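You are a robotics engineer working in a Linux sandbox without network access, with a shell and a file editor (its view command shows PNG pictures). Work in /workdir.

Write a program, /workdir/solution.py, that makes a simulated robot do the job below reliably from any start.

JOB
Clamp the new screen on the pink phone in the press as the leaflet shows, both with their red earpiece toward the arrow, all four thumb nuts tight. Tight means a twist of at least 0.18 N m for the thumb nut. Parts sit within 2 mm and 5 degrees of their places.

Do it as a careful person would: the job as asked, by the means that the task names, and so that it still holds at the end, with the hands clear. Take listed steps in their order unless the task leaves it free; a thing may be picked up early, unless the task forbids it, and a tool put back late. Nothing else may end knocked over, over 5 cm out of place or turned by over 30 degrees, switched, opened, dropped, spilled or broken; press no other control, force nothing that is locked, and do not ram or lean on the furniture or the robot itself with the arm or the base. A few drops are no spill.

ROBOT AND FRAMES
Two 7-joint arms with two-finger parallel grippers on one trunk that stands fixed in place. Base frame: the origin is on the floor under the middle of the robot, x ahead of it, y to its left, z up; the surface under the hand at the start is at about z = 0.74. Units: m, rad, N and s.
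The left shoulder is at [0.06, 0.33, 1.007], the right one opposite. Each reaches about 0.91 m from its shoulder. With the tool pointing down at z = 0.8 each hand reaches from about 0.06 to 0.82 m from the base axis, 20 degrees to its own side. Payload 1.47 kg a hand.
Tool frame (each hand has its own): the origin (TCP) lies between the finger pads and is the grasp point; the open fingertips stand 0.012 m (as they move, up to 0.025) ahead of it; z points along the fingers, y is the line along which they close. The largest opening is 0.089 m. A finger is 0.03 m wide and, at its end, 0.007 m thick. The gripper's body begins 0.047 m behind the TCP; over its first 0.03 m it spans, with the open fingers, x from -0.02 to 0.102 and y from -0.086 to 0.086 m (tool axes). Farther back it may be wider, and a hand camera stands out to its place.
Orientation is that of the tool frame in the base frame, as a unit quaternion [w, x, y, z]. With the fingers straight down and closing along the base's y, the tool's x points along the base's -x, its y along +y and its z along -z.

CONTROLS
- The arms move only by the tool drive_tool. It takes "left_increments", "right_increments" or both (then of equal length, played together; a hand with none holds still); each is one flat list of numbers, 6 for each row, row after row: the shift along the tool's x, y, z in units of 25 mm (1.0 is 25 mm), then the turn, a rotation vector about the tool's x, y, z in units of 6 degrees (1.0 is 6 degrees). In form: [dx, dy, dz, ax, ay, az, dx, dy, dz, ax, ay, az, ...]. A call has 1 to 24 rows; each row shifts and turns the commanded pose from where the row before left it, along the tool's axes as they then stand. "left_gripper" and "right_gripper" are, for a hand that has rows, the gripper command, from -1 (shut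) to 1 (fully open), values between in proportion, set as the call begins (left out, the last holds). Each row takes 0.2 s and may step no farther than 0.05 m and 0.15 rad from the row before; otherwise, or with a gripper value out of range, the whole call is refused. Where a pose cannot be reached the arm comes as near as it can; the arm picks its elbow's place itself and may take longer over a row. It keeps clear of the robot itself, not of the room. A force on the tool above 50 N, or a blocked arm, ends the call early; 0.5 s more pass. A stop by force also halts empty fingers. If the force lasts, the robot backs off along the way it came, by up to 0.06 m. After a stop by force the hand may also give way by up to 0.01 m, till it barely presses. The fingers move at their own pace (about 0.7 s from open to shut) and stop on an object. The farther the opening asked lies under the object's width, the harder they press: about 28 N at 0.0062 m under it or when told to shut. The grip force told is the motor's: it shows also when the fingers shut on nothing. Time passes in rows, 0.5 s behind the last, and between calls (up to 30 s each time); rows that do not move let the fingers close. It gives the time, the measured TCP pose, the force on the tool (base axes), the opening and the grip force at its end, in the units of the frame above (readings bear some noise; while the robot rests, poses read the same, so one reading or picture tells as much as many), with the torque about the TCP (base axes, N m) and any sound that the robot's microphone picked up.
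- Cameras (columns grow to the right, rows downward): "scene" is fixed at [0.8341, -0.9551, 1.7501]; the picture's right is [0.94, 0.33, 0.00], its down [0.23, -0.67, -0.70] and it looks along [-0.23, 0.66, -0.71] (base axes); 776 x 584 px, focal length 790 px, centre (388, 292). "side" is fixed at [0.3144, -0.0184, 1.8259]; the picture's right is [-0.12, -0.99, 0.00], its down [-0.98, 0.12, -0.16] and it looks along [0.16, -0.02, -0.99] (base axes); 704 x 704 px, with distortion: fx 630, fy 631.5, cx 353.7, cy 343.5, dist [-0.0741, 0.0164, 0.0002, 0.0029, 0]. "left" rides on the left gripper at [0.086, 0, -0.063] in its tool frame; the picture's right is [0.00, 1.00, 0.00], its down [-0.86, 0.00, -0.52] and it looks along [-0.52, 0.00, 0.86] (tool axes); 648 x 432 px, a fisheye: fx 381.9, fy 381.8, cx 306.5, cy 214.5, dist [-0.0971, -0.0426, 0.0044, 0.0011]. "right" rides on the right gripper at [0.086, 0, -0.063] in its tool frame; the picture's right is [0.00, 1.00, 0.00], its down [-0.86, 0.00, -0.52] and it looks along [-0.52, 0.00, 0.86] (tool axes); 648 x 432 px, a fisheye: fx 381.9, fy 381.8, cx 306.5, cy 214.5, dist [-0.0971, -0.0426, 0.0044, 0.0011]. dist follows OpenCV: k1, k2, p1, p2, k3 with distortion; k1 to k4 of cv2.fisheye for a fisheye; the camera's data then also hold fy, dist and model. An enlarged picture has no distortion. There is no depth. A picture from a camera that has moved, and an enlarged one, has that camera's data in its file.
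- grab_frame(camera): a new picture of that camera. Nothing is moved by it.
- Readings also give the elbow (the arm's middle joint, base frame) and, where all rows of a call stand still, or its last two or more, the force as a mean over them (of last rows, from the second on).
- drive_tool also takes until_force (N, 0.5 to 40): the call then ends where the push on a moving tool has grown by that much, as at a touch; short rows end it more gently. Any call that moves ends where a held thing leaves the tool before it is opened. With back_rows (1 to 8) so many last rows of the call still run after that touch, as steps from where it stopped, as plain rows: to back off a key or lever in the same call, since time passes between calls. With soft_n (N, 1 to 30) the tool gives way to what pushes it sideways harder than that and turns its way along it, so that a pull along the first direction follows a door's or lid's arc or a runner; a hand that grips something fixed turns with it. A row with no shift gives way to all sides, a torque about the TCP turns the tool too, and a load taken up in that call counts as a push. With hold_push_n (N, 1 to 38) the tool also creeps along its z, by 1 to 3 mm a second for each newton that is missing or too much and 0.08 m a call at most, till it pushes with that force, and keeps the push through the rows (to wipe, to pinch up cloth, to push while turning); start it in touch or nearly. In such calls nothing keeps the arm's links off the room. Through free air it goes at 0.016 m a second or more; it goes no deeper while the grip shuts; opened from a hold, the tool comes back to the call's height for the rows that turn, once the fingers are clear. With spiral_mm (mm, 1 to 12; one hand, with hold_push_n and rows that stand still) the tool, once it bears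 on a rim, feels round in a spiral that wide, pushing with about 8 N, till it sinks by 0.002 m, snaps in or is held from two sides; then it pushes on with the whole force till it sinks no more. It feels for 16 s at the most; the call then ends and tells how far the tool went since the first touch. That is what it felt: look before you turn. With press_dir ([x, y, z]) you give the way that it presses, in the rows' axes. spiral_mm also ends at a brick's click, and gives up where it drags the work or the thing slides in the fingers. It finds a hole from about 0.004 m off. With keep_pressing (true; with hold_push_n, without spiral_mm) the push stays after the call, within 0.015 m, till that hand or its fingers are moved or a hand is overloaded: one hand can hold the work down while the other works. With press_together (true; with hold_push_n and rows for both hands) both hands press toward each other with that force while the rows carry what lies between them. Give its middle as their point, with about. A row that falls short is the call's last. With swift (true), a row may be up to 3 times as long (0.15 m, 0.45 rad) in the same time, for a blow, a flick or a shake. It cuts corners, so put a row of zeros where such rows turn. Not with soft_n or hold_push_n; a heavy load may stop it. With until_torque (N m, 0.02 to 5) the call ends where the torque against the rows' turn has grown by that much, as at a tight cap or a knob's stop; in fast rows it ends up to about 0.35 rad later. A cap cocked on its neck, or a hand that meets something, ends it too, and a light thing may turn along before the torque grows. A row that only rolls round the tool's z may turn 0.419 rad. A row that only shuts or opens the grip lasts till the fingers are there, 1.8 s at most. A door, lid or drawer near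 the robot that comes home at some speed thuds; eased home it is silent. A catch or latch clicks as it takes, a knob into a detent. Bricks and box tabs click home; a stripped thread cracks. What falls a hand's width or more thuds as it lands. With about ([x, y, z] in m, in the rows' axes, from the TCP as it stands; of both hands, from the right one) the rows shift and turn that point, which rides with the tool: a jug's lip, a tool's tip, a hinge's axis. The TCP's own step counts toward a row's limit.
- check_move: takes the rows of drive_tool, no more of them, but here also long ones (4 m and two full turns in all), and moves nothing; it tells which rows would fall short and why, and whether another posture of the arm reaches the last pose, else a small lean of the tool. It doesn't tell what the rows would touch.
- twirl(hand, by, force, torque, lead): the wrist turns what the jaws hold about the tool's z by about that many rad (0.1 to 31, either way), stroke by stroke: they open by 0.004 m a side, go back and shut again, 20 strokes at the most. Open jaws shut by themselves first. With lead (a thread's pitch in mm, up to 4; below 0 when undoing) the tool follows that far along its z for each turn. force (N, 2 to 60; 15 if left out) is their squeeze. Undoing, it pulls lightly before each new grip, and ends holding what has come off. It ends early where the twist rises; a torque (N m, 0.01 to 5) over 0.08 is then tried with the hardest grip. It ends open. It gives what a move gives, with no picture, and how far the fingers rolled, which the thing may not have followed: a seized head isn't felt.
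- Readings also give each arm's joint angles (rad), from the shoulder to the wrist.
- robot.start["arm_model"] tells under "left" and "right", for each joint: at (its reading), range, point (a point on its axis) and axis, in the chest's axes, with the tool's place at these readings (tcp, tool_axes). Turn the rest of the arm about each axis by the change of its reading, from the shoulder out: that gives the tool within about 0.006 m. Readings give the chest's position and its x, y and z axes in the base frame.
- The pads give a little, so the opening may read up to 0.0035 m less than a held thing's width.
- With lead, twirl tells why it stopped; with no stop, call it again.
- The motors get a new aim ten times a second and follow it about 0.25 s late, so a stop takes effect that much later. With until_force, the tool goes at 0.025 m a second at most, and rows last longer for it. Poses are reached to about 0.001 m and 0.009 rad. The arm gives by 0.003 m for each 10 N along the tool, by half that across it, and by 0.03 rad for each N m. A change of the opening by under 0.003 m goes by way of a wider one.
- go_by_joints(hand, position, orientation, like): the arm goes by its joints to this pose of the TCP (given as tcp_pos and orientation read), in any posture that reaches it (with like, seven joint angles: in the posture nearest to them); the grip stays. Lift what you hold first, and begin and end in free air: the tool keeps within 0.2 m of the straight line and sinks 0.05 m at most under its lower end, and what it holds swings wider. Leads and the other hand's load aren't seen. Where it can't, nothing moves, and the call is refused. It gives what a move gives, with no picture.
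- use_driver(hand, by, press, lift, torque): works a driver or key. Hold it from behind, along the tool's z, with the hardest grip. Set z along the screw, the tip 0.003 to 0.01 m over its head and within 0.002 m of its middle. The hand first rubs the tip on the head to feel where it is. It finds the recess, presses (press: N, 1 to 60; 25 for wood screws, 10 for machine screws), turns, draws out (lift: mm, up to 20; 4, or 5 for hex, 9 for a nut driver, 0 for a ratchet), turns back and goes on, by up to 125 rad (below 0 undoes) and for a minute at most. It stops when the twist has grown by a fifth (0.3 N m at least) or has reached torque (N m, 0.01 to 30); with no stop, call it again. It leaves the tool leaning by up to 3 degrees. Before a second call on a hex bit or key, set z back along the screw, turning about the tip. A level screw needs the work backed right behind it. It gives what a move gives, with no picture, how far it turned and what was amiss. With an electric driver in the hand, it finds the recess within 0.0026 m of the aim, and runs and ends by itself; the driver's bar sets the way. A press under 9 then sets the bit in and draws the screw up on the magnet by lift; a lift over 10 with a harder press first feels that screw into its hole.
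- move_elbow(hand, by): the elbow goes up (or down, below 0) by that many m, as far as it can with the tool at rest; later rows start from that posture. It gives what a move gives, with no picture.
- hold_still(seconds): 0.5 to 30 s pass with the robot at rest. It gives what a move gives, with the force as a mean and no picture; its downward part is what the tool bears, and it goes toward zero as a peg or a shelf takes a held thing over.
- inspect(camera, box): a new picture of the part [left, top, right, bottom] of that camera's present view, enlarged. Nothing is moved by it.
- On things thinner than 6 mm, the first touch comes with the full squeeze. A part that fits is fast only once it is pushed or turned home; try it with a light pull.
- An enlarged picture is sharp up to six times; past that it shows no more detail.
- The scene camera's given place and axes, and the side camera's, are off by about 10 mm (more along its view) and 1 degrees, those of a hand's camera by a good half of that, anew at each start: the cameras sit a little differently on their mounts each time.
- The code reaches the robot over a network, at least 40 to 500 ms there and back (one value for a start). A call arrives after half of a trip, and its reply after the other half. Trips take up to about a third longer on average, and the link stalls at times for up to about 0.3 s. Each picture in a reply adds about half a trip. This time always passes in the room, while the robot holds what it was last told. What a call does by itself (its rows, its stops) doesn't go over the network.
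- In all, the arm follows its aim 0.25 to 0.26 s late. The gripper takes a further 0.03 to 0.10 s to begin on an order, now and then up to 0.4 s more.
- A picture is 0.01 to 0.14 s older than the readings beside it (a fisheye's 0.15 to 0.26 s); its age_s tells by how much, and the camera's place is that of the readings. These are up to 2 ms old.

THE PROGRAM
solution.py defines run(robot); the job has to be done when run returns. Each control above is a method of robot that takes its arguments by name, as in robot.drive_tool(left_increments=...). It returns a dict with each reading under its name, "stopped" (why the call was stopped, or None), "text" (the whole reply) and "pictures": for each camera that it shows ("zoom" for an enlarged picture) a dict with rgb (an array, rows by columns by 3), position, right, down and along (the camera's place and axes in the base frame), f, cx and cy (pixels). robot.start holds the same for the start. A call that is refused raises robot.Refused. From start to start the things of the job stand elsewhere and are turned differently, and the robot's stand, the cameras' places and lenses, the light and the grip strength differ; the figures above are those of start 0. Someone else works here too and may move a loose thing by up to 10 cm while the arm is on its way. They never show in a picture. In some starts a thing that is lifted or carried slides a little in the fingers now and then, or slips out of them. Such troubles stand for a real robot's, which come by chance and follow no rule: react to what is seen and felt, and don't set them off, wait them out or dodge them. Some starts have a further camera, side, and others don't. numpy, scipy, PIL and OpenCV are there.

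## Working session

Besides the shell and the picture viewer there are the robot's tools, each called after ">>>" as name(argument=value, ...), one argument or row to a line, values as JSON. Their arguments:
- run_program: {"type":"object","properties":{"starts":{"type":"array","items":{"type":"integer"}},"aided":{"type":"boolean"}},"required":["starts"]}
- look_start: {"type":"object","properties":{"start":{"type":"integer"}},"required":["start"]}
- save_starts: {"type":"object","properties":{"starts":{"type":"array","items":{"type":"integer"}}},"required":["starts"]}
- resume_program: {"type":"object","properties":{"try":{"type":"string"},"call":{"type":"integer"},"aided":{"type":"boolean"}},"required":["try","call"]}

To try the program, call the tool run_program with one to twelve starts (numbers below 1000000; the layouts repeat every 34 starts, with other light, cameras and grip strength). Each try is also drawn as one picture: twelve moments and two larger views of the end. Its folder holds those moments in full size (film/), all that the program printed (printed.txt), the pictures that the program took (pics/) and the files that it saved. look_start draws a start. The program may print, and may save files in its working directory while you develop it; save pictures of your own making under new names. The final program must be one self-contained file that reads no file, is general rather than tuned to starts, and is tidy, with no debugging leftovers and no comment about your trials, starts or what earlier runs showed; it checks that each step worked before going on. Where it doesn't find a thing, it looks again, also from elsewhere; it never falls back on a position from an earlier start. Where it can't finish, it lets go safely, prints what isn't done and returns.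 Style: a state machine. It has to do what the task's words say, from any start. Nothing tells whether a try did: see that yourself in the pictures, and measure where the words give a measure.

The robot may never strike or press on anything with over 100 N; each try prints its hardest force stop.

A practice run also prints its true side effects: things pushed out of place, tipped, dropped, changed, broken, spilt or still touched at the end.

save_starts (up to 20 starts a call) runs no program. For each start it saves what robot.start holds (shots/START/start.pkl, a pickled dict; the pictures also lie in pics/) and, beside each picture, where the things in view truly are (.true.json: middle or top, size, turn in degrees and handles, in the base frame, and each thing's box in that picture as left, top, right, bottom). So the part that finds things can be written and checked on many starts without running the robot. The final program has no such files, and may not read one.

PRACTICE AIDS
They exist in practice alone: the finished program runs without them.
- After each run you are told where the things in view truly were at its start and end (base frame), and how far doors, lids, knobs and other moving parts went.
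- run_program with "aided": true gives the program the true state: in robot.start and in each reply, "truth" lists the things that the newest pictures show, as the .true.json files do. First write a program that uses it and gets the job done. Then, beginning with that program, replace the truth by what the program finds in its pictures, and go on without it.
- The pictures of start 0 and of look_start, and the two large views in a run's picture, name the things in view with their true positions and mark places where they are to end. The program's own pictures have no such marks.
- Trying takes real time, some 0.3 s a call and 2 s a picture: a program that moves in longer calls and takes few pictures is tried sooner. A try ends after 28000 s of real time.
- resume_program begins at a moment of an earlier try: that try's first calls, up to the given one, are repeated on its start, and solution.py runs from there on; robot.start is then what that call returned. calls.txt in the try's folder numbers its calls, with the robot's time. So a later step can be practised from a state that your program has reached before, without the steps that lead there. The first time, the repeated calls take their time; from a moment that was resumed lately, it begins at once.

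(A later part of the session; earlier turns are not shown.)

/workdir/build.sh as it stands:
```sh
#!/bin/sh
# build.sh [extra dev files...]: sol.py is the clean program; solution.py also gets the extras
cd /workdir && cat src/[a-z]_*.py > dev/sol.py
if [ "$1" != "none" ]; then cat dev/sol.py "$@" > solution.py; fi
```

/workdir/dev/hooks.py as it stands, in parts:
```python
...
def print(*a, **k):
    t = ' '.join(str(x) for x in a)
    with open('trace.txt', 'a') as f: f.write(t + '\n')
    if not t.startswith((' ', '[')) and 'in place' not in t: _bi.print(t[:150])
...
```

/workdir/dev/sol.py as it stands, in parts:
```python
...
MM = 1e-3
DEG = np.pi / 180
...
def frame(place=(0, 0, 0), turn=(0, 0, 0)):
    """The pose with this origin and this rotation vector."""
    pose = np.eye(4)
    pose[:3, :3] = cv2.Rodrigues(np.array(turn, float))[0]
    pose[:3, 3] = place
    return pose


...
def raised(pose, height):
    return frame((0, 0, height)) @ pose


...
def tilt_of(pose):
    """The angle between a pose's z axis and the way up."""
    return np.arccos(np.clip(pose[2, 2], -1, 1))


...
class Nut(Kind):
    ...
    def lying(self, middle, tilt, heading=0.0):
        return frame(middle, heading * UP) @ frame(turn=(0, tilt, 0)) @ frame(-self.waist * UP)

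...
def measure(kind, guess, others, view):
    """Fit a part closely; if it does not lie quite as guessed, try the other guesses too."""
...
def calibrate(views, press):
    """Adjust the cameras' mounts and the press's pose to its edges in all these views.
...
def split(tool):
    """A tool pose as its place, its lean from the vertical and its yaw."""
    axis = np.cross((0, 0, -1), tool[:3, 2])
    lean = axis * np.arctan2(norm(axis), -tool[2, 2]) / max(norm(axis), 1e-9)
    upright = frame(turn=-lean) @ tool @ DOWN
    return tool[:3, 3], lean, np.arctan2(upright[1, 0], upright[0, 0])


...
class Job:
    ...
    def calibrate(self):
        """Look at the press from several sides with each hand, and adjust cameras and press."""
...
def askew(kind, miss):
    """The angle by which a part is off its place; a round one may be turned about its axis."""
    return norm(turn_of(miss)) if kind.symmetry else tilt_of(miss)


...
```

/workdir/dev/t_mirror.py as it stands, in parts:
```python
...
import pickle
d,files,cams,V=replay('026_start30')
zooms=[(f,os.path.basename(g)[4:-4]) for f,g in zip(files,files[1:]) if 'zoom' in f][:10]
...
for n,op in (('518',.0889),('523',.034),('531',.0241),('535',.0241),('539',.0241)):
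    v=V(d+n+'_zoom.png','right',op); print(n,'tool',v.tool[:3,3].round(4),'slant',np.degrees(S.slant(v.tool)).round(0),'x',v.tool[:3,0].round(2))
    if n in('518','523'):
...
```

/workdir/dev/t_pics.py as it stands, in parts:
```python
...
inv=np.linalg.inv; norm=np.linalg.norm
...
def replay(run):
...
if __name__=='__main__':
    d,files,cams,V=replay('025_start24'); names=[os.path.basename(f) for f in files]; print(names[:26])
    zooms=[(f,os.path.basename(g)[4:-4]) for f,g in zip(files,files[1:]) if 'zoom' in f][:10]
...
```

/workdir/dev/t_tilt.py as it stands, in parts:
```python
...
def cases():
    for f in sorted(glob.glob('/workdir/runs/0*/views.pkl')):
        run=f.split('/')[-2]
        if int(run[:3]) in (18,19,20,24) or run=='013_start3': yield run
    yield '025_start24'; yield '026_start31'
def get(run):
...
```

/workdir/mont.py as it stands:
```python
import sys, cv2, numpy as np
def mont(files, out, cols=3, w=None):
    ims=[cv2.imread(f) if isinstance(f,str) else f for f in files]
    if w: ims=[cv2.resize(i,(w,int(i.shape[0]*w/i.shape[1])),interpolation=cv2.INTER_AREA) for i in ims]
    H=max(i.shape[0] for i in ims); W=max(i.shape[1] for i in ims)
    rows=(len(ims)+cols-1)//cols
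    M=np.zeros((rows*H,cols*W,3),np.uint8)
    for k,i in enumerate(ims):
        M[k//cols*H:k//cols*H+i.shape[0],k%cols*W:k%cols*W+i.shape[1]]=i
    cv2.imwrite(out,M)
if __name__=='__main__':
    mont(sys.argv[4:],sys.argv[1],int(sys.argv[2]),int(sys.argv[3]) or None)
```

```bash
cd /workdir; ./build.sh none; cp dev/sol.py solution.py; rm -rf src_v8; cp -r src src_v8; cp solution.py dev/final_v8.py; md5sum solution.py; wc -l solution.py; awk 'length>100' solution.py; python3 -m pyflakes solution.py 2>&1 | head
cat > dev/t_v8.py <<'EOF'
from t_pics import *
def cal(run,xy):
    d,files,cams,V=replay(run)
    zooms=[(f,os.path.basename(g)[4:-4]) for f,g in zip(files,files[1:]) if 'zoom' in f][:10]
    E=[V(f,h) for f,h in zooms]; press=S.frame((*xy,.74),(0,0,np.pi/2))
    for _ in range(2): press,err=S.calibrate(E,press)
    return d,V,press
for run,xy,n in (('025_start24',(.58,.045),'248'),('026_start31',(.68,-.005),'266')):
    d,V,press=cal(run,xy); v=V(d+n+'_zoom.png','right',0.035); place=press@S.frame((0,0,0.036))
    p,s=S.measure(S.PLATE,place,[S.raised(place,z*MM) for z in (6,12,18)],v); m=inv(place)@p
    print(run,(m[:3,3]*1000).round(1),round(np.degrees(S.askew(S.PLATE,m)),1),round(s,2))
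d,V,press=cal('026_start30',(.68,.045)); N=S.NUT
for n,op,mid,tilt,head in (('518',.0889,(408.5,-114.7,751.9),33,83),('531',.0241,(408.6,-101.2,792.6),40,90),('539',.0241,(724.9,-4.9,802),1,0)):
    v=V(d+n+'_zoom.png','right',op); g=N.lying(np.array(mid)*MM,tilt*DEG,head*DEG)
    p,s=S.measure(N,g,[g,g],v); print(n,'from the wrong guess',tilt,'->',round(np.degrees(S.tilt_of(p))),round(s,2))
EOF
cd dev; python3 t_v8.py
```

```text
ea1aee927cae432dc548402b8b4da6b4  solution.py
1699 solution.py
python3.13: No module named pyflakes
025_start24 [-0.  -0.1 -0.8] 0.4 0.61
026_start31 [ 2.2 -0.   0.3] 3.8 0.55
518 from the wrong guess 33 -> 89 0.88
531 from the wrong guess 40 -> 90 0.73
539 from the wrong guess 1 -> 50 0.8
```

>>> run_program(
  starts=[56,57,58,59,60,61,62,63,64,65,66,67],
)

```text
start 56: the program ran to its end; ended at 1456 s after 611 calls; force stops 0; side effects: none; picture: runs/047_start56/film.png
truly, at the start (base frame, m): green silicone pad middle [0.55, 0.197, 0.755], turned -116.0 degrees; open pink phone middle [0.633, 0.159, 0.757], turned -110.0 degrees; new screen middle [0.466, 0.235, 0.754], turned -116.0 degrees; yellow foam pad middle [0.515, -0.285, 0.757], turned -88.0 degrees; pressure plate middle [0.448, -0.124, 0.757], turned 84.0 degrees; thumb nut middle [0.738, -0.317, 0.75], turned 18.0 degrees; thumb nut middle [0.447, -0.493, 0.747], turned -104.0 degrees; thumb nut middle [0.323, -0.33, 0.747], turned 73.0 degrees; thumb nut middle [0.863, -0.299, 0.747], turned 91.0 degrees; square parts board middle [0.6, -0.325, 0.746], turned -90.0 degrees; long parts board middle [0.55, 0.197, 0.746], turned -114.0 degrees
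truly, at the end (base frame, m): green silicone pad middle [0.58, -0.055, 0.754], turned 90.0 degrees; open pink phone middle [0.58, -0.055, 0.761], turned -90.0 degrees; new screen middle [0.58, -0.055, 0.766], turned -90.0 degrees; yellow foam pad middle [0.58, -0.056, 0.772], turned -90.0 degrees; pressure plate middle [0.579, -0.056, 0.793], turned 90.0 degrees; thumb nut middle [0.536, -0.003, 0.791], turned 103.0 degrees; thumb nut middle [0.624, -0.107, 0.791], turned 23.0 degrees; thumb nut middle [0.624, -0.003, 0.791], turned 59.0 degrees; thumb nut middle [0.536, -0.107, 0.791], turned -74.0 degrees; earpiece middle [0.564, 0.578, 0.756], turned -91.0 degrees; headphone jack middle [0.502, 0.578, 0.756], turned -91.0 degrees; fingerprint reader middle [0.626, 0.578, 0.755], turned -92.0 degrees; selfie camera middle [0.688, 0.578, 0.756], turned -91.0 degrees; narrow parts board middle [0.595, 0.64, 0.746], turned -90.0 degrees; square parts board middle [0.6, -0.325, 0.746], turned -90.0 degrees; long parts board middle [0.55, 0.197, 0.746], turned -114.0 degrees
the green silicone pad is in place
the pink phone is in place
the new screen is in place
the yellow foam pad is in place
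the pressure plate is in place
the thumb nut is in place
the thumb nut is in place
SEAT: the thumb nut is not in the fingers
the thumb nut is in place
the thumb nut is in place
thumb nut 1 holds 0.31 N m
thumb nut 2 holds 0.29 N m
thumb nut 3 holds 0.29 N m
thumb nut 4 holds 0.30 N m
the screen is clamped

start 57: the program ran to its end; ended at 1548 s after 623 calls; force stops 0; side effects: none; picture: runs/047_start57/film.png
truly, at the start (base frame, m): green silicone pad middle [0.62, 0.253, 0.755], turned -74.0 degrees; open pink phone middle [0.707, 0.28, 0.757], turned -69.0 degrees; new screen middle [0.532, 0.225, 0.754], turned -74.0 degrees; yellow foam pad middle [0.565, -0.235, 0.757], turned -88.0 degrees; pressure plate middle [0.728, -0.11, 0.767], turned 113.0 degrees; thumb nut middle [0.669, -0.305, 0.753], turned 133.0 degrees; thumb nut middle [0.529, -0.101, 0.747], turned 51.0 degrees; thumb nut middle [0.827, -0.411, 0.747], turned -60.0 degrees; thumb nut middle [0.452, -0.304, 0.747], turned 75.0 degrees; square parts board middle [0.65, -0.275, 0.746], turned -90.0 degrees; long parts board middle [0.62, 0.253, 0.746], turned -73.0 degrees
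truly, at the end (base frame, m): green silicone pad middle [0.63, -0.006, 0.754], turned -90.0 degrees; open pink phone middle [0.63, -0.005, 0.761], turned -90.0 degrees; new screen middle [0.63, -0.005, 0.766], turned -90.0 degrees; yellow foam pad middle [0.629, -0.005, 0.772], turned -90.0 degrees; pressure plate middle [0.63, -0.006, 0.793], turned 90.0 degrees; thumb nut middle [0.674, -0.057, 0.791], turned -168.0 degrees; thumb nut middle [0.674, 0.047, 0.791], turned 95.0 degrees; thumb nut middle [0.586, -0.057, 0.791], turned 39.0 degrees; thumb nut middle [0.586, 0.047, 0.791], turned 96.0 degrees; headphone jack middle [0.552, 0.628, 0.756], turned -91.0 degrees; earpiece middle [0.614, 0.628, 0.756], turned -91.0 degrees; fingerprint reader middle [0.676, 0.628, 0.755], turned -92.0 degrees; narrow parts board middle [0.645, 0.69, 0.746], turned -90.0 degrees; selfie camera middle [0.738, 0.628, 0.756], turned -91.0 degrees; square parts board middle [0.65, -0.275, 0.746], turned -90.0 degrees; long parts board middle [0.62, 0.253, 0.746], turned -73.0 degrees
the green silicone pad is in place
the pink phone is in place
SEAT: the new screen is not in the fingers
the new screen is in place
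the yellow foam pad is in place
SEAT: the pressure plate is not in the fingers
the pressure plate is in place
GRASP: the thumb nut has been moved
the thumb nut is in place
the thumb nut is in place
the thumb nut is in place
the thumb nut is in place
thumb nut 1 holds 0.30 N m
thumb nut 2 holds 0.28 N m
thumb nut 3 holds 0.30 N m
thumb nut 4 holds 0.30 N m
the screen is clamped

start 58: the program ran to its end; ended at 1486 s after 560 calls; force stops 0; side effects: none; picture: runs/047_start58/film.png
truly, at the start (base frame, m): green silicone pad middle [0.575, 0.316, 0.755], turned -105.0 degrees; open pink phone middle [0.664, 0.295, 0.757], turned -100.0 degrees; new screen middle [0.485, 0.338, 0.754], turned -105.0 degrees; yellow foam pad middle [0.442, -0.166, 0.757], turned -95.0 degrees; pressure plate middle [0.633, -0.108, 0.769], turned -99.0 degrees; thumb nut middle [0.514, -0.225, 0.753], turned 23.0 degrees; thumb nut middle [0.646, -0.41, 0.747], turned 139.0 degrees; thumb nut middle [0.441, 0.0, 0.747], turned -76.0 degrees; thumb nut middle [0.521, -0.139, 0.753], turned -167.0 degrees; square parts board middle [0.521, -0.216, 0.746], turned -97.0 degrees; long parts board middle [0.575, 0.316, 0.746], turned -103.0 degrees
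truly, at the end (base frame, m): green silicone pad middle [0.581, 0.044, 0.754], turned 90.0 degrees; open pink phone middle [0.58, 0.045, 0.761], turned -90.0 degrees; new screen middle [0.58, 0.045, 0.766], turned -90.0 degrees; yellow foam pad middle [0.58, 0.045, 0.772], turned -90.0 degrees; pressure plate middle [0.581, 0.044, 0.793], turned -90.0 degrees; thumb nut middle [0.624, -0.007, 0.791], turned 127.0 degrees; thumb nut middle [0.536, 0.097, 0.791], turned -169.0 degrees; thumb nut middle [0.536, -0.007, 0.791], turned -56.0 degrees; thumb nut middle [0.624, 0.097, 0.791], turned -80.0 degrees; earpiece middle [0.564, 0.678, 0.756], turned -91.0 degrees; headphone jack middle [0.502, 0.678, 0.756], turned -91.0 degrees; fingerprint reader middle [0.626, 0.678, 0.755], turned -92.0 degrees; long parts board middle [0.575, 0.316, 0.746], turned -103.0 degrees; narrow parts board middle [0.595, 0.74, 0.746], turned -90.0 degrees; square parts board middle [0.521, -0.216, 0.746], turned -97.0 degrees
the green silicone pad is in place
the pink phone is in place
the new screen is in place
the yellow foam pad is in place
the pressure plate is in place
the thumb nut is in place
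the thumb nut is in place
the thumb nut is in place
the thumb nut is in place
thumb nut 1 holds 0.29 N m
thumb nut 2 holds 0.29 N m
thumb nut 3 holds 0.33 N m
thumb nut 4 holds 0.29 N m
the screen is clamped

start 59: the program ran to its end; ended at 1459 s after 577 calls; force stops 0; side effects: none; picture: runs/047_start59/film.png
truly, at the start (base frame, m): green silicone pad middle [0.497, 0.224, 0.755], turned -66.0 degrees; open pink phone middle [0.58, 0.264, 0.757], turned -60.0 degrees; new screen middle [0.414, 0.184, 0.754], turned -66.0 degrees; yellow foam pad middle [0.515, -0.185, 0.757], turned -88.0 degrees; pressure plate middle [0.672, -0.18, 0.77], turned 32.0 degrees; thumb nut middle [0.537, -0.09, 0.748], turned 35.0 degrees; thumb nut middle [0.423, -0.287, 0.747], turned -104.0 degrees; thumb nut middle [0.717, 0.065, 0.747], turned -26.0 degrees; thumb nut middle [0.739, -0.403, 0.747], turned 155.0 degrees; long parts board middle [0.497, 0.224, 0.746], turned -64.0 degrees; square parts board middle [0.6, -0.225, 0.746], turned -90.0 degrees
truly, at the end (base frame, m): green silicone pad middle [0.58, 0.045, 0.754], turned -90.0 degrees; open pink phone middle [0.58, 0.045, 0.761], turned -90.0 degrees; new screen middle [0.58, 0.045, 0.766], turned -90.0 degrees; yellow foam pad middle [0.58, 0.045, 0.772], turned -90.0 degrees; pressure plate middle [0.581, 0.045, 0.793], turned 90.0 degrees; thumb nut middle [0.536, -0.007, 0.791], turned 59.0 degrees; thumb nut middle [0.624, -0.007, 0.791], turned -54.0 degrees; thumb nut middle [0.536, 0.097, 0.791], turned -7.0 degrees; thumb nut middle [0.624, 0.097, 0.791], turned -113.0 degrees; earpiece middle [0.564, 0.678, 0.756], turned -91.0 degrees; headphone jack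 middle [0.502, 0.678, 0.756], turned -91.0 degrees; fingerprint reader middle [0.626, 0.678, 0.755], turned -92.0 degrees; selfie camera middle [0.688, 0.678, 0.756], turned -91.0 degrees; narrow parts board middle [0.595, 0.74, 0.746], turned -90.0 degrees; long parts board middle [0.497, 0.224, 0.746], turned -64.0 degrees; square parts board middle [0.6, -0.225, 0.746], turned -90.0 degrees
the green silicone pad is in place
the pink phone is in place
the new screen is in place
the yellow foam pad is in place
the pressure plate is in place
the thumb nut is in place
the thumb nut is in place
the thumb nut is in place
the thumb nut is in place
thumb nut 1 holds 0.29 N m
thumb nut 2 holds 0.34 N m
thumb nut 3 holds 0.28 N m
thumb nut 4 holds 0.32 N m
the screen is clamped

start 60: the program ran to its end; ended at 1505 s after 551 calls; force stops 0; side effects: none; picture: runs/047_start60/film.png
truly, at the start (base frame, m): green silicone pad middle [0.577, 0.53, 0.755], turned -99.0 degrees; open pink phone middle [0.668, 0.517, 0.757], turned -94.0 degrees; new screen middle [0.486, 0.543, 0.754], turned -99.0 degrees; yellow foam pad middle [0.502, 0.015, 0.757], turned -89.0 degrees; pressure plate middle [0.632, 0.06, 0.77], turned 47.0 degrees; thumb nut middle [0.636, -0.205, 0.747], turned 19.0 degrees; thumb nut middle [0.791, -0.052, 0.747], turned -92.0 degrees; thumb nut middle [0.567, -0.071, 0.753], turned -170.0 degrees; thumb nut middle [0.541, -0.199, 0.747], turned -115.0 degrees; square parts board middle [0.586, -0.027, 0.746], turned -91.0 degrees
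truly, at the end (base frame, m): green silicone pad middle [0.58, 0.245, 0.754], turned 90.0 degrees; open pink phone middle [0.58, 0.245, 0.761], turned -90.0 degrees; new screen middle [0.58, 0.245, 0.766], turned -90.0 degrees; yellow foam pad middle [0.58, 0.245, 0.772], turned -90.0 degrees; pressure plate middle [0.58, 0.246, 0.793], turned 90.0 degrees; thumb nut middle [0.624, 0.297, 0.791], turned -36.0 degrees; thumb nut middle [0.624, 0.193, 0.791], turned -123.0 degrees; thumb nut middle [0.536, 0.193, 0.791], turned -26.0 degrees; long parts board middle [0.577, 0.53, 0.746], turned -98.0 degrees; earpiece middle [0.564, 0.878, 0.756], turned -91.0 degrees; leaflet middle [0.868, 0.276, 0.873], turned -91.0 degrees; fingerprint reader middle [0.626, 0.878, 0.755], turned -92.0 degrees
the green silicone pad is in place
the pink phone is in place
the new screen is in place
the yellow foam pad is in place
the pressure plate is in place
the thumb nut is in place
the thumb nut is in place
the thumb nut is in place
START_NUT: the nut has not caught its thread
the thumb nut is in place
thumb nut 1 holds 0.42 N m
thumb nut 2 holds 0.29 N m
thumb nut 3 holds 0.30 N m
thumb nut 4 holds 0.31 N m
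the screen is clamped

start 61: the program ran to its end; ended at 1497 s after 607 calls; force stops 0; side effects: none; picture: runs/047_start61/film.png
truly, at the start (base frame, m): green silicone pad middle [0.586, 0.292, 0.755], turned -71.0 degrees; open pink phone middle [0.672, 0.324, 0.757], turned -66.0 degrees; new screen middle [0.5, 0.26, 0.754], turned -71.0 degrees; yellow foam pad middle [0.565, -0.135, 0.757], turned -88.0 degrees; pressure plate middle [0.702, -0.135, 0.77], turned -87.0 degrees; thumb nut middle [0.71, 0.05, 0.747], turned 73.0 degrees; thumb nut middle [0.456, -0.144, 0.747], turned -125.0 degrees; thumb nut middle [0.883, -0.138, 0.747], turned -46.0 degrees; thumb nut middle [0.704, -0.387, 0.747], turned 46.0 degrees; square parts board middle [0.65, -0.175, 0.746], turned -90.0 degrees
truly, at the end (base frame, m): green silicone pad middle [0.63, 0.094, 0.754], turned -90.0 degrees; open pink phone middle [0.63, 0.095, 0.761], turned -90.0 degrees; new screen middle [0.629, 0.095, 0.766], turned -90.0 degrees; yellow foam pad middle [0.63, 0.095, 0.772], turned -90.0 degrees; pressure plate middle [0.63, 0.094, 0.793], turned -90.0 degrees; thumb nut middle [0.674, 0.043, 0.791], turned 61.0 degrees; thumb nut middle [0.674, 0.147, 0.791], turned -81.0 degrees; thumb nut middle [0.586, 0.043, 0.791], turned 60.0 degrees; thumb nut middle [0.586, 0.147, 0.791], turned 148.0 degrees; headphone jack middle [0.552, 0.728, 0.756], turned -91.0 degrees; earpiece middle [0.614, 0.728, 0.756], turned -91.0 degrees; long parts board middle [0.586, 0.292, 0.746], turned -70.0 degrees; fingerprint reader middle [0.676, 0.728, 0.755], turned -92.0 degrees; selfie camera middle [0.738, 0.728, 0.756], turned -91.0 degrees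; narrow parts board middle [0.645, 0.79, 0.746], turned -90.0 degrees; square parts board middle [0.65, -0.175, 0.746], turned -90.0 degrees
the green silicone pad is in place
the pink phone is in place
the new screen is in place
the yellow foam pad is in place
the pressure plate is in place
the thumb nut is in place
the thumb nut is in place
the thumb nut is in place
the thumb nut is in place
thumb nut 1 holds 0.29 N m
thumb nut 2 holds 0.34 N m
thumb nut 3 holds 0.41 N m
thumb nut 4 holds 0.34 N m
the screen is clamped

start 62: the program ran to its end; ended at 1562 s after 635 calls; force stops 0; side effects: none; picture: runs/047_start62/film.png
truly, at the start (base frame, m): green silicone pad middle [0.52, 0.308, 0.755], turned -97.0 degrees; open pink phone middle [0.612, 0.3, 0.757], turned -91.0 degrees; new screen middle [0.428, 0.316, 0.754], turned -97.0 degrees; yellow foam pad middle [0.527, -0.13, 0.757], turned -85.0 degrees; pressure plate middle [0.665, -0.078, 0.77], turned 151.0 degrees; thumb nut middle [0.352, 0.0, 0.747], turned 81.0 degrees; thumb nut middle [0.567, -0.348, 0.747], turned 48.0 degrees; thumb nut middle [0.346, -0.162, 0.747], turned -105.0 degrees; thumb nut middle [0.533, -0.264, 0.753], turned -122.0 degrees; long parts board middle [0.52, 0.308, 0.746], turned -95.0 degrees; square parts board middle [0.613, -0.166, 0.746], turned -87.0 degrees
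truly, at the end (base frame, m): green silicone pad middle [0.58, 0.095, 0.754], turned 90.0 degrees; open pink phone middle [0.581, 0.095, 0.761], turned -90.0 degrees; new screen middle [0.581, 0.094, 0.766], turned -90.0 degrees; yellow foam pad middle [0.58, 0.094, 0.772], turned -90.0 degrees; pressure plate middle [0.581, 0.095, 0.793], turned 90.0 degrees; thumb nut middle [0.624, 0.147, 0.791], turned 144.0 degrees; thumb nut middle [0.624, 0.043, 0.791], turned -47.0 degrees; thumb nut middle [0.536, 0.147, 0.791], turned -149.0 degrees; thumb nut middle [0.536, 0.043, 0.791], turned -30.0 degrees; earpiece middle [0.564, 0.728, 0.756], turned -91.0 degrees; long parts board middle [0.52, 0.308, 0.746], turned -95.0 degrees; narrow parts board middle [0.595, 0.79, 0.746], turned -90.0 degrees; square parts board middle [0.613, -0.166, 0.746], turned -87.0 degrees
the green silicone pad is in place
the pink phone is in place
the new screen is in place
the yellow foam pad is in place
the pressure plate is in place
SEAT: the thumb nut is not in the fingers
the thumb nut is in place
the thumb nut is in place
the thumb nut is in place
the thumb nut is in place
thumb nut 1 holds 0.36 N m
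thumb nut 2 holds 0.36 N m
thumb nut 3 holds 0.31 N m
thumb nut 4 holds 0.34 N m
the screen is clamped

start 63: the program ran to its end; ended at 1592 s after 619 calls; force stops 0; side effects: none; picture: runs/047_start63/film.png
truly, at the start (base frame, m): green silicone pad middle [0.582, 0.343, 0.755], turned -87.0 degrees; open pink phone middle [0.674, 0.351, 0.757], turned -82.0 degrees; new screen middle [0.491, 0.336, 0.754], turned -87.0 degrees; yellow foam pad middle [0.48, -0.05, 0.757], turned -120.0 degrees; pressure plate middle [0.605, -0.155, 0.77], turned 59.0 degrees; thumb nut middle [0.533, -0.1, 0.753], turned -20.0 degrees; thumb nut middle [0.571, -0.045, 0.753], turned -178.0 degrees; thumb nut middle [0.724, 0.143, 0.747], turned 147.0 degrees; thumb nut middle [0.511, -0.176, 0.753], turned -123.0 degrees; square parts board middle [0.53, -0.129, 0.746], turned -123.0 degrees; long parts board middle [0.582, 0.343, 0.746], turned -85.0 degrees
truly, at the end (base frame, m): green silicone pad middle [0.63, 0.145, 0.754], turned -90.0 degrees; open pink phone middle [0.63, 0.145, 0.761], turned -90.0 degrees; new screen middle [0.631, 0.145, 0.766], turned -90.0 degrees; yellow foam pad middle [0.63, 0.145, 0.772], turned -90.0 degrees; pressure plate middle [0.631, 0.145, 0.793], turned 90.0 degrees; thumb nut middle [0.674, 0.197, 0.791], turned 10.0 degrees; thumb nut middle [0.586, 0.093, 0.791], turned -121.0 degrees; thumb nut middle [0.586, 0.197, 0.791], turned 129.0 degrees; thumb nut middle [0.674, 0.093, 0.791], turned -73.0 degrees; long parts board middle [0.582, 0.343, 0.746], turned -85.0 degrees; square parts board middle [0.53, -0.129, 0.746], turned -123.0 degrees
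SEAT: the green silicone pad is not in the fingers
the green silicone pad is in place
the pink phone is in place
SEAT: the new screen is not in the fingers
the new screen is in place
the yellow foam pad is in place
the pressure plate is in place
the thumb nut is in place
the thumb nut is in place
the thumb nut is in place
the thumb nut is in place
thumb nut 1 holds 0.24 N m
thumb nut 2 holds 0.28 N m
thumb nut 3 holds 0.27 N m
thumb nut 4 holds 0.25 N m
the screen is clamped

start 64: the program ran to its end; ended at 1665 s after 630 calls; force stops 0; side effects: none; picture: runs/047_start64/film.png
truly, at the start (base frame, m): green silicone pad middle [0.607, 0.238, 0.755], turned -87.0 degrees; open pink phone middle [0.698, 0.245, 0.757], turned -82.0 degrees; new screen middle [0.515, 0.231, 0.754], turned -87.0 degrees; yellow foam pad middle [0.597, -0.148, 0.757], turned -95.0 degrees; pressure plate middle [0.773, -0.049, 0.766], turned -113.0 degrees; thumb nut middle [0.725, -0.427, 0.747], turned -18.0 degrees; thumb nut middle [0.783, -0.3, 0.753], turned 72.0 degrees; thumb nut middle [0.694, -0.16, 0.755], turned -7.0 degrees; thumb nut middle [0.665, -0.401, 0.747], turned 134.0 degrees; long parts board middle [0.607, 0.238, 0.746], turned -85.0 degrees; square parts board middle [0.676, -0.199, 0.746], turned -98.0 degrees
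truly, at the end (base frame, m): green silicone pad middle [0.68, 0.045, 0.754], turned -90.0 degrees; open pink phone middle [0.68, 0.045, 0.761], turned -90.0 degrees; new screen middle [0.68, 0.045, 0.766], turned -90.0 degrees; yellow foam pad middle [0.68, 0.045, 0.772], turned -90.0 degrees; pressure plate middle [0.68, 0.046, 0.793], turned -90.0 degrees; thumb nut middle [0.636, 0.097, 0.791], turned 48.0 degrees; thumb nut middle [0.724, -0.007, 0.791], turned 141.0 degrees; thumb nut middle [0.724, 0.097, 0.791], turned 30.0 degrees; thumb nut middle [0.636, -0.007, 0.791], turned -155.0 degrees; headphone jack middle [0.602, 0.678, 0.756], turned -91.0 degrees; earpiece middle [0.664, 0.678, 0.756], turned -91.0 degrees; fingerprint reader middle [0.726, 0.678, 0.755], turned -92.0 degrees; narrow parts board middle [0.695, 0.74, 0.746], turned -90.0 degrees; selfie camera middle [0.788, 0.678, 0.756], turned -91.0 degrees; long parts board middle [0.607, 0.238, 0.746], turned -85.0 degrees; square parts board middle [0.676, -0.199, 0.746], turned -98.0 degrees
the green silicone pad is in place
the pink phone is in place
the new screen is in place
the yellow foam pad is in place
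the pressure plate is in place
the thumb nut is in place
the thumb nut is in place
the thumb nut is in place
the thumb nut is in place
thumb nut 1 holds 0.28 N m
thumb nut 2 holds 0.31 N m
thumb nut 3 holds 0.31 N m
thumb nut 4 holds 0.38 N m
the screen is clamped

start 65: the program ran to its end; ended at 1859 s after 643 calls; force stops 0; side effects: none; picture: runs/047_start65/film.png
truly, at the start (base frame, m): green silicone pad middle [0.652, 0.223, 0.755], turned -103.0 degrees; open pink phone middle [0.742, 0.205, 0.757], turned -98.0 degrees; new screen middle [0.562, 0.242, 0.754], turned -103.0 degrees; yellow foam pad middle [0.615, -0.235, 0.757], turned -88.0 degrees; pressure plate middle [0.798, -0.185, 0.768], turned -98.0 degrees; thumb nut middle [0.511, -0.106, 0.747], turned 153.0 degrees; thumb nut middle [0.653, -0.457, 0.747], turned 56.0 degrees; thumb nut middle [0.418, -0.427, 0.747], turned 141.0 degrees; thumb nut middle [0.57, -0.456, 0.747], turned -88.0 degrees; long parts board middle [0.652, 0.223, 0.746], turned -102.0 degrees
truly, at the end (base frame, m): green silicone pad middle [0.68, -0.005, 0.754], turned 90.0 degrees; open pink phone middle [0.68, -0.005, 0.761], turned -90.0 degrees; new screen middle [0.68, -0.005, 0.766], turned -90.0 degrees; yellow foam pad middle [0.68, -0.005, 0.772], turned -90.0 degrees; pressure plate middle [0.68, -0.005, 0.793], turned -90.0 degrees; thumb nut middle [0.724, 0.047, 0.791], turned -179.0 degrees; thumb nut middle [0.724, -0.057, 0.791], turned 132.0 degrees; thumb nut middle [0.636, -0.057, 0.791], turned 142.0 degrees; thumb nut middle [0.636, 0.047, 0.791], turned 15.0 degrees; headphone jack middle [0.602, 0.628, 0.756], turned -91.0 degrees; earpiece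 middle [0.664, 0.628, 0.756], turned -91.0 degrees; fingerprint reader middle [0.726, 0.628, 0.755], turned -92.0 degrees; narrow parts board middle [0.695, 0.69, 0.746], turned -90.0 degrees; selfie camera middle [0.788, 0.628, 0.756], turned -91.0 degrees; square parts board middle [0.7, -0.275, 0.746], turned -90.0 degrees; long parts board middle [0.652, 0.223, 0.746], turned -102.0 degrees
the green silicone pad is in place
the pink phone is in place
the new screen is in place
the yellow foam pad is in place
the pressure plate is in place
GRASP: the thumb nut has been moved
the thumb nut is in place
the thumb nut is in place
START_NUT: the nut has not caught its thread
the thumb nut is in place
the thumb nut is in place
PROVE: the left arm cannot follow its way
thumb nut 1 holds 0.33 N m
thumb nut 2 holds 0.31 N m
thumb nut 3 holds 0.31 N m
thumb nut 4 holds 0.28 N m
the screen is clamped

start 66: the program ran to its end; ended at 1376 s after 508 calls; force stops 0; side effects: none; picture: runs/047_start66/film.png
truly, at the start (base frame, m): green silicone pad middle [0.514, 0.375, 0.755], turned -113.0 degrees; open pink phone middle [0.599, 0.341, 0.757], turned -108.0 degrees; new screen middle [0.428, 0.409, 0.754], turned -113.0 degrees; yellow foam pad middle [0.523, -0.12, 0.757], turned -87.0 degrees; pressure plate middle [0.716, -0.328, 0.761], turned 122.0 degrees; thumb nut middle [0.68, 0.114, 0.747], turned -41.0 degrees; thumb nut middle [0.834, -0.112, 0.747], turned -174.0 degrees; thumb nut middle [0.319, -0.156, 0.747], turned 56.0 degrees; thumb nut middle [0.539, -0.234, 0.753], turned -75.0 degrees; square parts board middle [0.608, -0.159, 0.746], turned -89.0 degrees; long parts board middle [0.514, 0.375, 0.746], turned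 -112.0 degrees
truly, at the end (base frame, m): green silicone pad middle [0.581, 0.145, 0.754], turned 90.0 degrees; open pink phone middle [0.58, 0.145, 0.761], turned -90.0 degrees; new screen middle [0.58, 0.145, 0.766], turned -90.0 degrees; yellow foam pad middle [0.58, 0.145, 0.772], turned -90.0 degrees; pressure plate middle [0.581, 0.145, 0.793], turned 90.0 degrees; thumb nut middle [0.536, 0.093, 0.791], turned -34.0 degrees; thumb nut middle [0.536, 0.197, 0.791], turned -133.0 degrees; thumb nut middle [0.624, 0.197, 0.791], turned 108.0 degrees; thumb nut middle [0.624, 0.093, 0.791], turned -9.0 degrees; long parts board middle [0.514, 0.375, 0.746], turned -112.0 degrees; leaflet middle [0.832, 0.237, 0.873], turned -94.0 degrees; square parts board middle [0.608, -0.159, 0.746], turned -89.0 degrees
the green silicone pad is in place
the pink phone is in place
the new screen is in place
the yellow foam pad is in place
the pressure plate is in place
the thumb nut is in place
the thumb nut is in place
the thumb nut is in place
the thumb nut is in place
thumb nut 1 holds 0.41 N m
thumb nut 2 holds 0.29 N m
thumb nut 3 holds 0.33 N m
thumb nut 4 holds 0.31 N m
the screen is clamped

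start 67: the program ran to its end; ended at 1644 s after 637 calls; force stops 0; side effects: none; picture: runs/047_start67/film.png
truly, at the start (base frame, m): green silicone pad middle [0.633, 0.327, 0.755], turned -69.0 degrees; open pink phone middle [0.718, 0.362, 0.757], turned -64.0 degrees; new screen middle [0.548, 0.292, 0.754], turned -69.0 degrees; yellow foam pad middle [0.563, -0.148, 0.757], turned -88.0 degrees; pressure plate middle [0.704, -0.084, 0.767], turned -125.0 degrees; thumb nut middle [0.65, -0.21, 0.753], turned -164.0 degrees; thumb nut middle [0.474, 0.083, 0.747], turned -167.0 degrees; thumb nut middle [0.854, -0.258, 0.747], turned -153.0 degrees; thumb nut middle [0.408, -0.093, 0.747], turned -21.0 degrees; long parts board middle [0.633, 0.327, 0.746], turned -67.0 degrees; square parts board middle [0.647, -0.189, 0.746], turned -90.0 degrees
truly, at the end (base frame, m): green silicone pad middle [0.631, 0.095, 0.754], turned -90.0 degrees; open pink phone middle [0.631, 0.094, 0.761], turned -90.0 degrees; new screen middle [0.63, 0.094, 0.766], turned -90.0 degrees; yellow foam pad middle [0.631, 0.094, 0.772], turned -90.0 degrees; pressure plate middle [0.63, 0.095, 0.793], turned -90.0 degrees; thumb nut middle [0.674, 0.043, 0.791], turned -147.0 degrees; thumb nut middle [0.586, 0.147, 0.791], turned -113.0 degrees; thumb nut middle [0.674, 0.147, 0.791], turned -93.0 degrees; thumb nut middle [0.586, 0.043, 0.791], turned 12.0 degrees; headphone jack middle [0.552, 0.728, 0.756], turned -91.0 degrees; long parts board middle [0.633, 0.327, 0.746], turned -67.0 degrees; earpiece middle [0.614, 0.728, 0.756], turned -91.0 degrees; fingerprint reader middle [0.676, 0.728, 0.755], turned -92.0 degrees; narrow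 parts board middle [0.645, 0.79, 0.746], turned -90.0 degrees; square parts board middle [0.647, -0.189, 0.746], turned -90.0 degrees
the green silicone pad is in place
the pink phone is in place
the new screen is in place
the yellow foam pad is in place
the pressure plate is in place
the thumb nut is in place
the thumb nut is in place
SEAT: the thumb nut is not in the fingers
the thumb nut is in place
GRASP: the thumb nut has been moved
the thumb nut is in place
thumb nut 1 holds 0.38 N m
thumb nut 2 holds 0.31 N m
thumb nut 3 holds 0.32 N m
thumb nut 4 holds 0.31 N m
the screen is clamped
```

```bash
cd /workdir; md5sum solution.py dev/final_v8.py; wc -l solution.py; ls -d runs/047*; ls runs/047_start60 runs/047_start60/film; ls runs/047_start60/pics | tail -8
```

```text
ea1aee927cae432dc548402b8b4da6b4  solution.py
ea1aee927cae432dc548402b8b4da6b4  dev/final_v8.py
1699 solution.py
runs/047_start56
runs/047_start57
runs/047_start58
runs/047_start59
runs/047_start60
runs/047_start61
runs/047_start62
runs/047_start63
runs/047_start64
runs/047_start65
runs/047_start66
runs/047_start67
runs/047_start60:
calls.txt
film
film.png
pics
printed.txt
solution.py

runs/047_start60/film:
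00_0s.png
01_46s.png
02_74s.png
03_124s.png
04_197s.png
05_276s.png
06_345s.png
07_560s.png
08_890s.png
09_1194s.png
10_1342s.png
11_1505s.png
437_zoom.json
437_zoom.png
440_zoom.json
440_zoom.png
453_zoom.json
453_zoom.png
471_zoom.json
471_zoom.png
```

View /workdir/runs/047_start60/film.png

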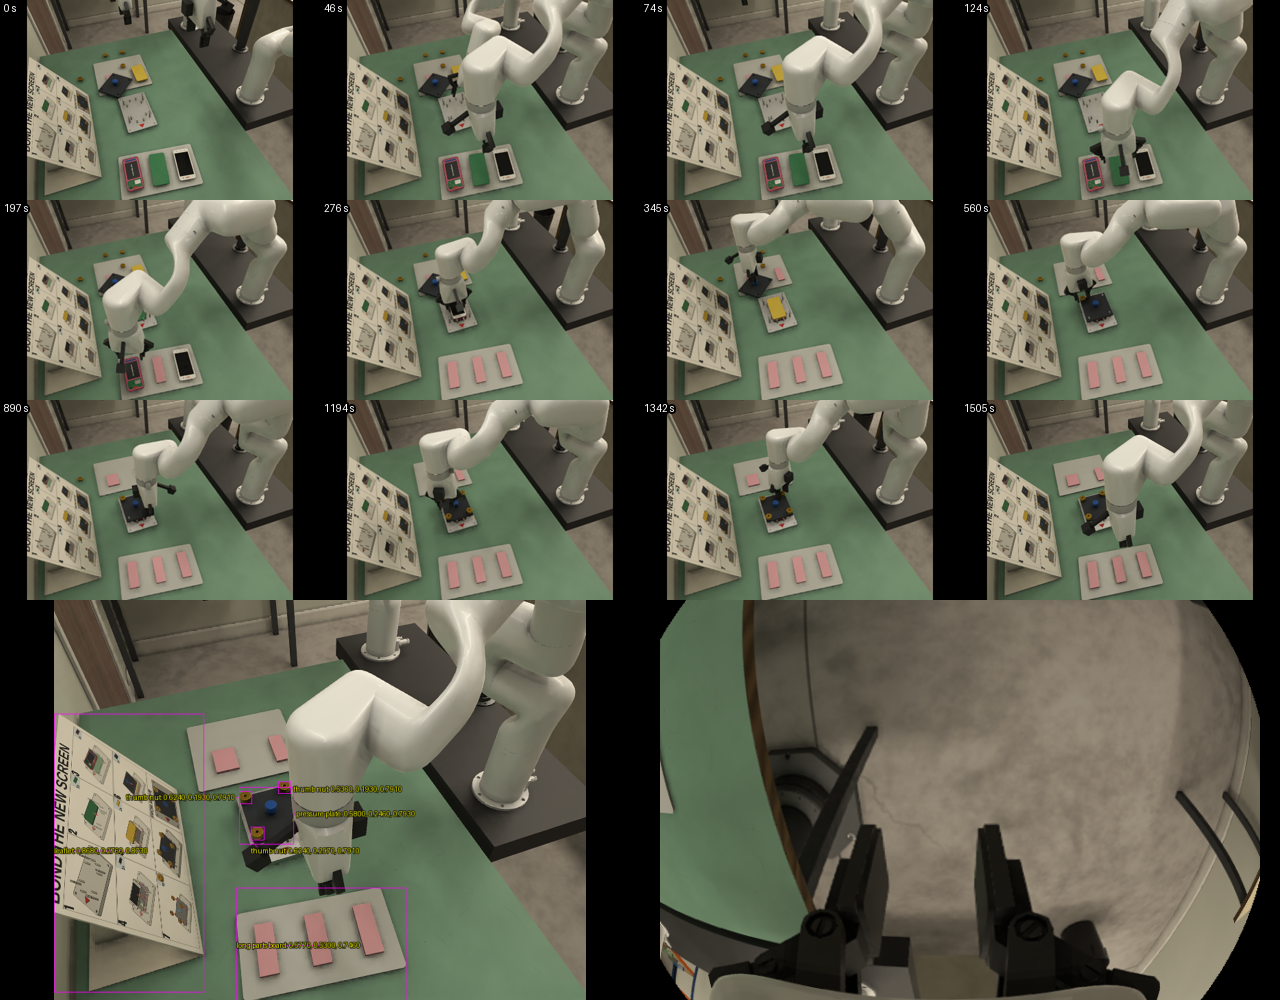

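```bash
cd /workdir; python mont.py /tmp/m60.png 2 700 runs/047_start60/film/09_1194s.png runs/047_start60/film/10_1342s.png runs/047_start60/pics/453_zoom.png runs/047_start60/pics/471_zoom.png; tail -25 runs/047_start60/printed.txt; python - <<'E'
from PIL import Image
import glob
fs=sorted(glob.glob('/workdir/runs/047_start*/film.png'))
W,H=540,400
M=Image.new('RGB',(W*4,H*3))
from PIL import ImageDraw
for i,f in enumerate(fs):
    im=Image.open(f).convert('RGB').crop((50,600,590,1000))
    ImageDraw.Draw(im).text((5,5),f.split('/')[-2],fill=(255,255,0))
    M.paste(im,((i%4)*W,(i//4)*H))
M.save('/tmp/ends047.png')
E
```

```text
the green silicone pad is in place
the pink phone is in place
the new screen is in place
the yellow foam pad is in place
the pressure plate is in place
the thumb nut is in place
the thumb nut is in place
the thumb nut is in place
START_NUT: the nut has not caught its thread
the thumb nut is in place
thumb nut 1 holds 0.42 N m
thumb nut 2 holds 0.29 N m
thumb nut 3 holds 0.30 N m
thumb nut 4 holds 0.31 N m
the screen is clamped
```

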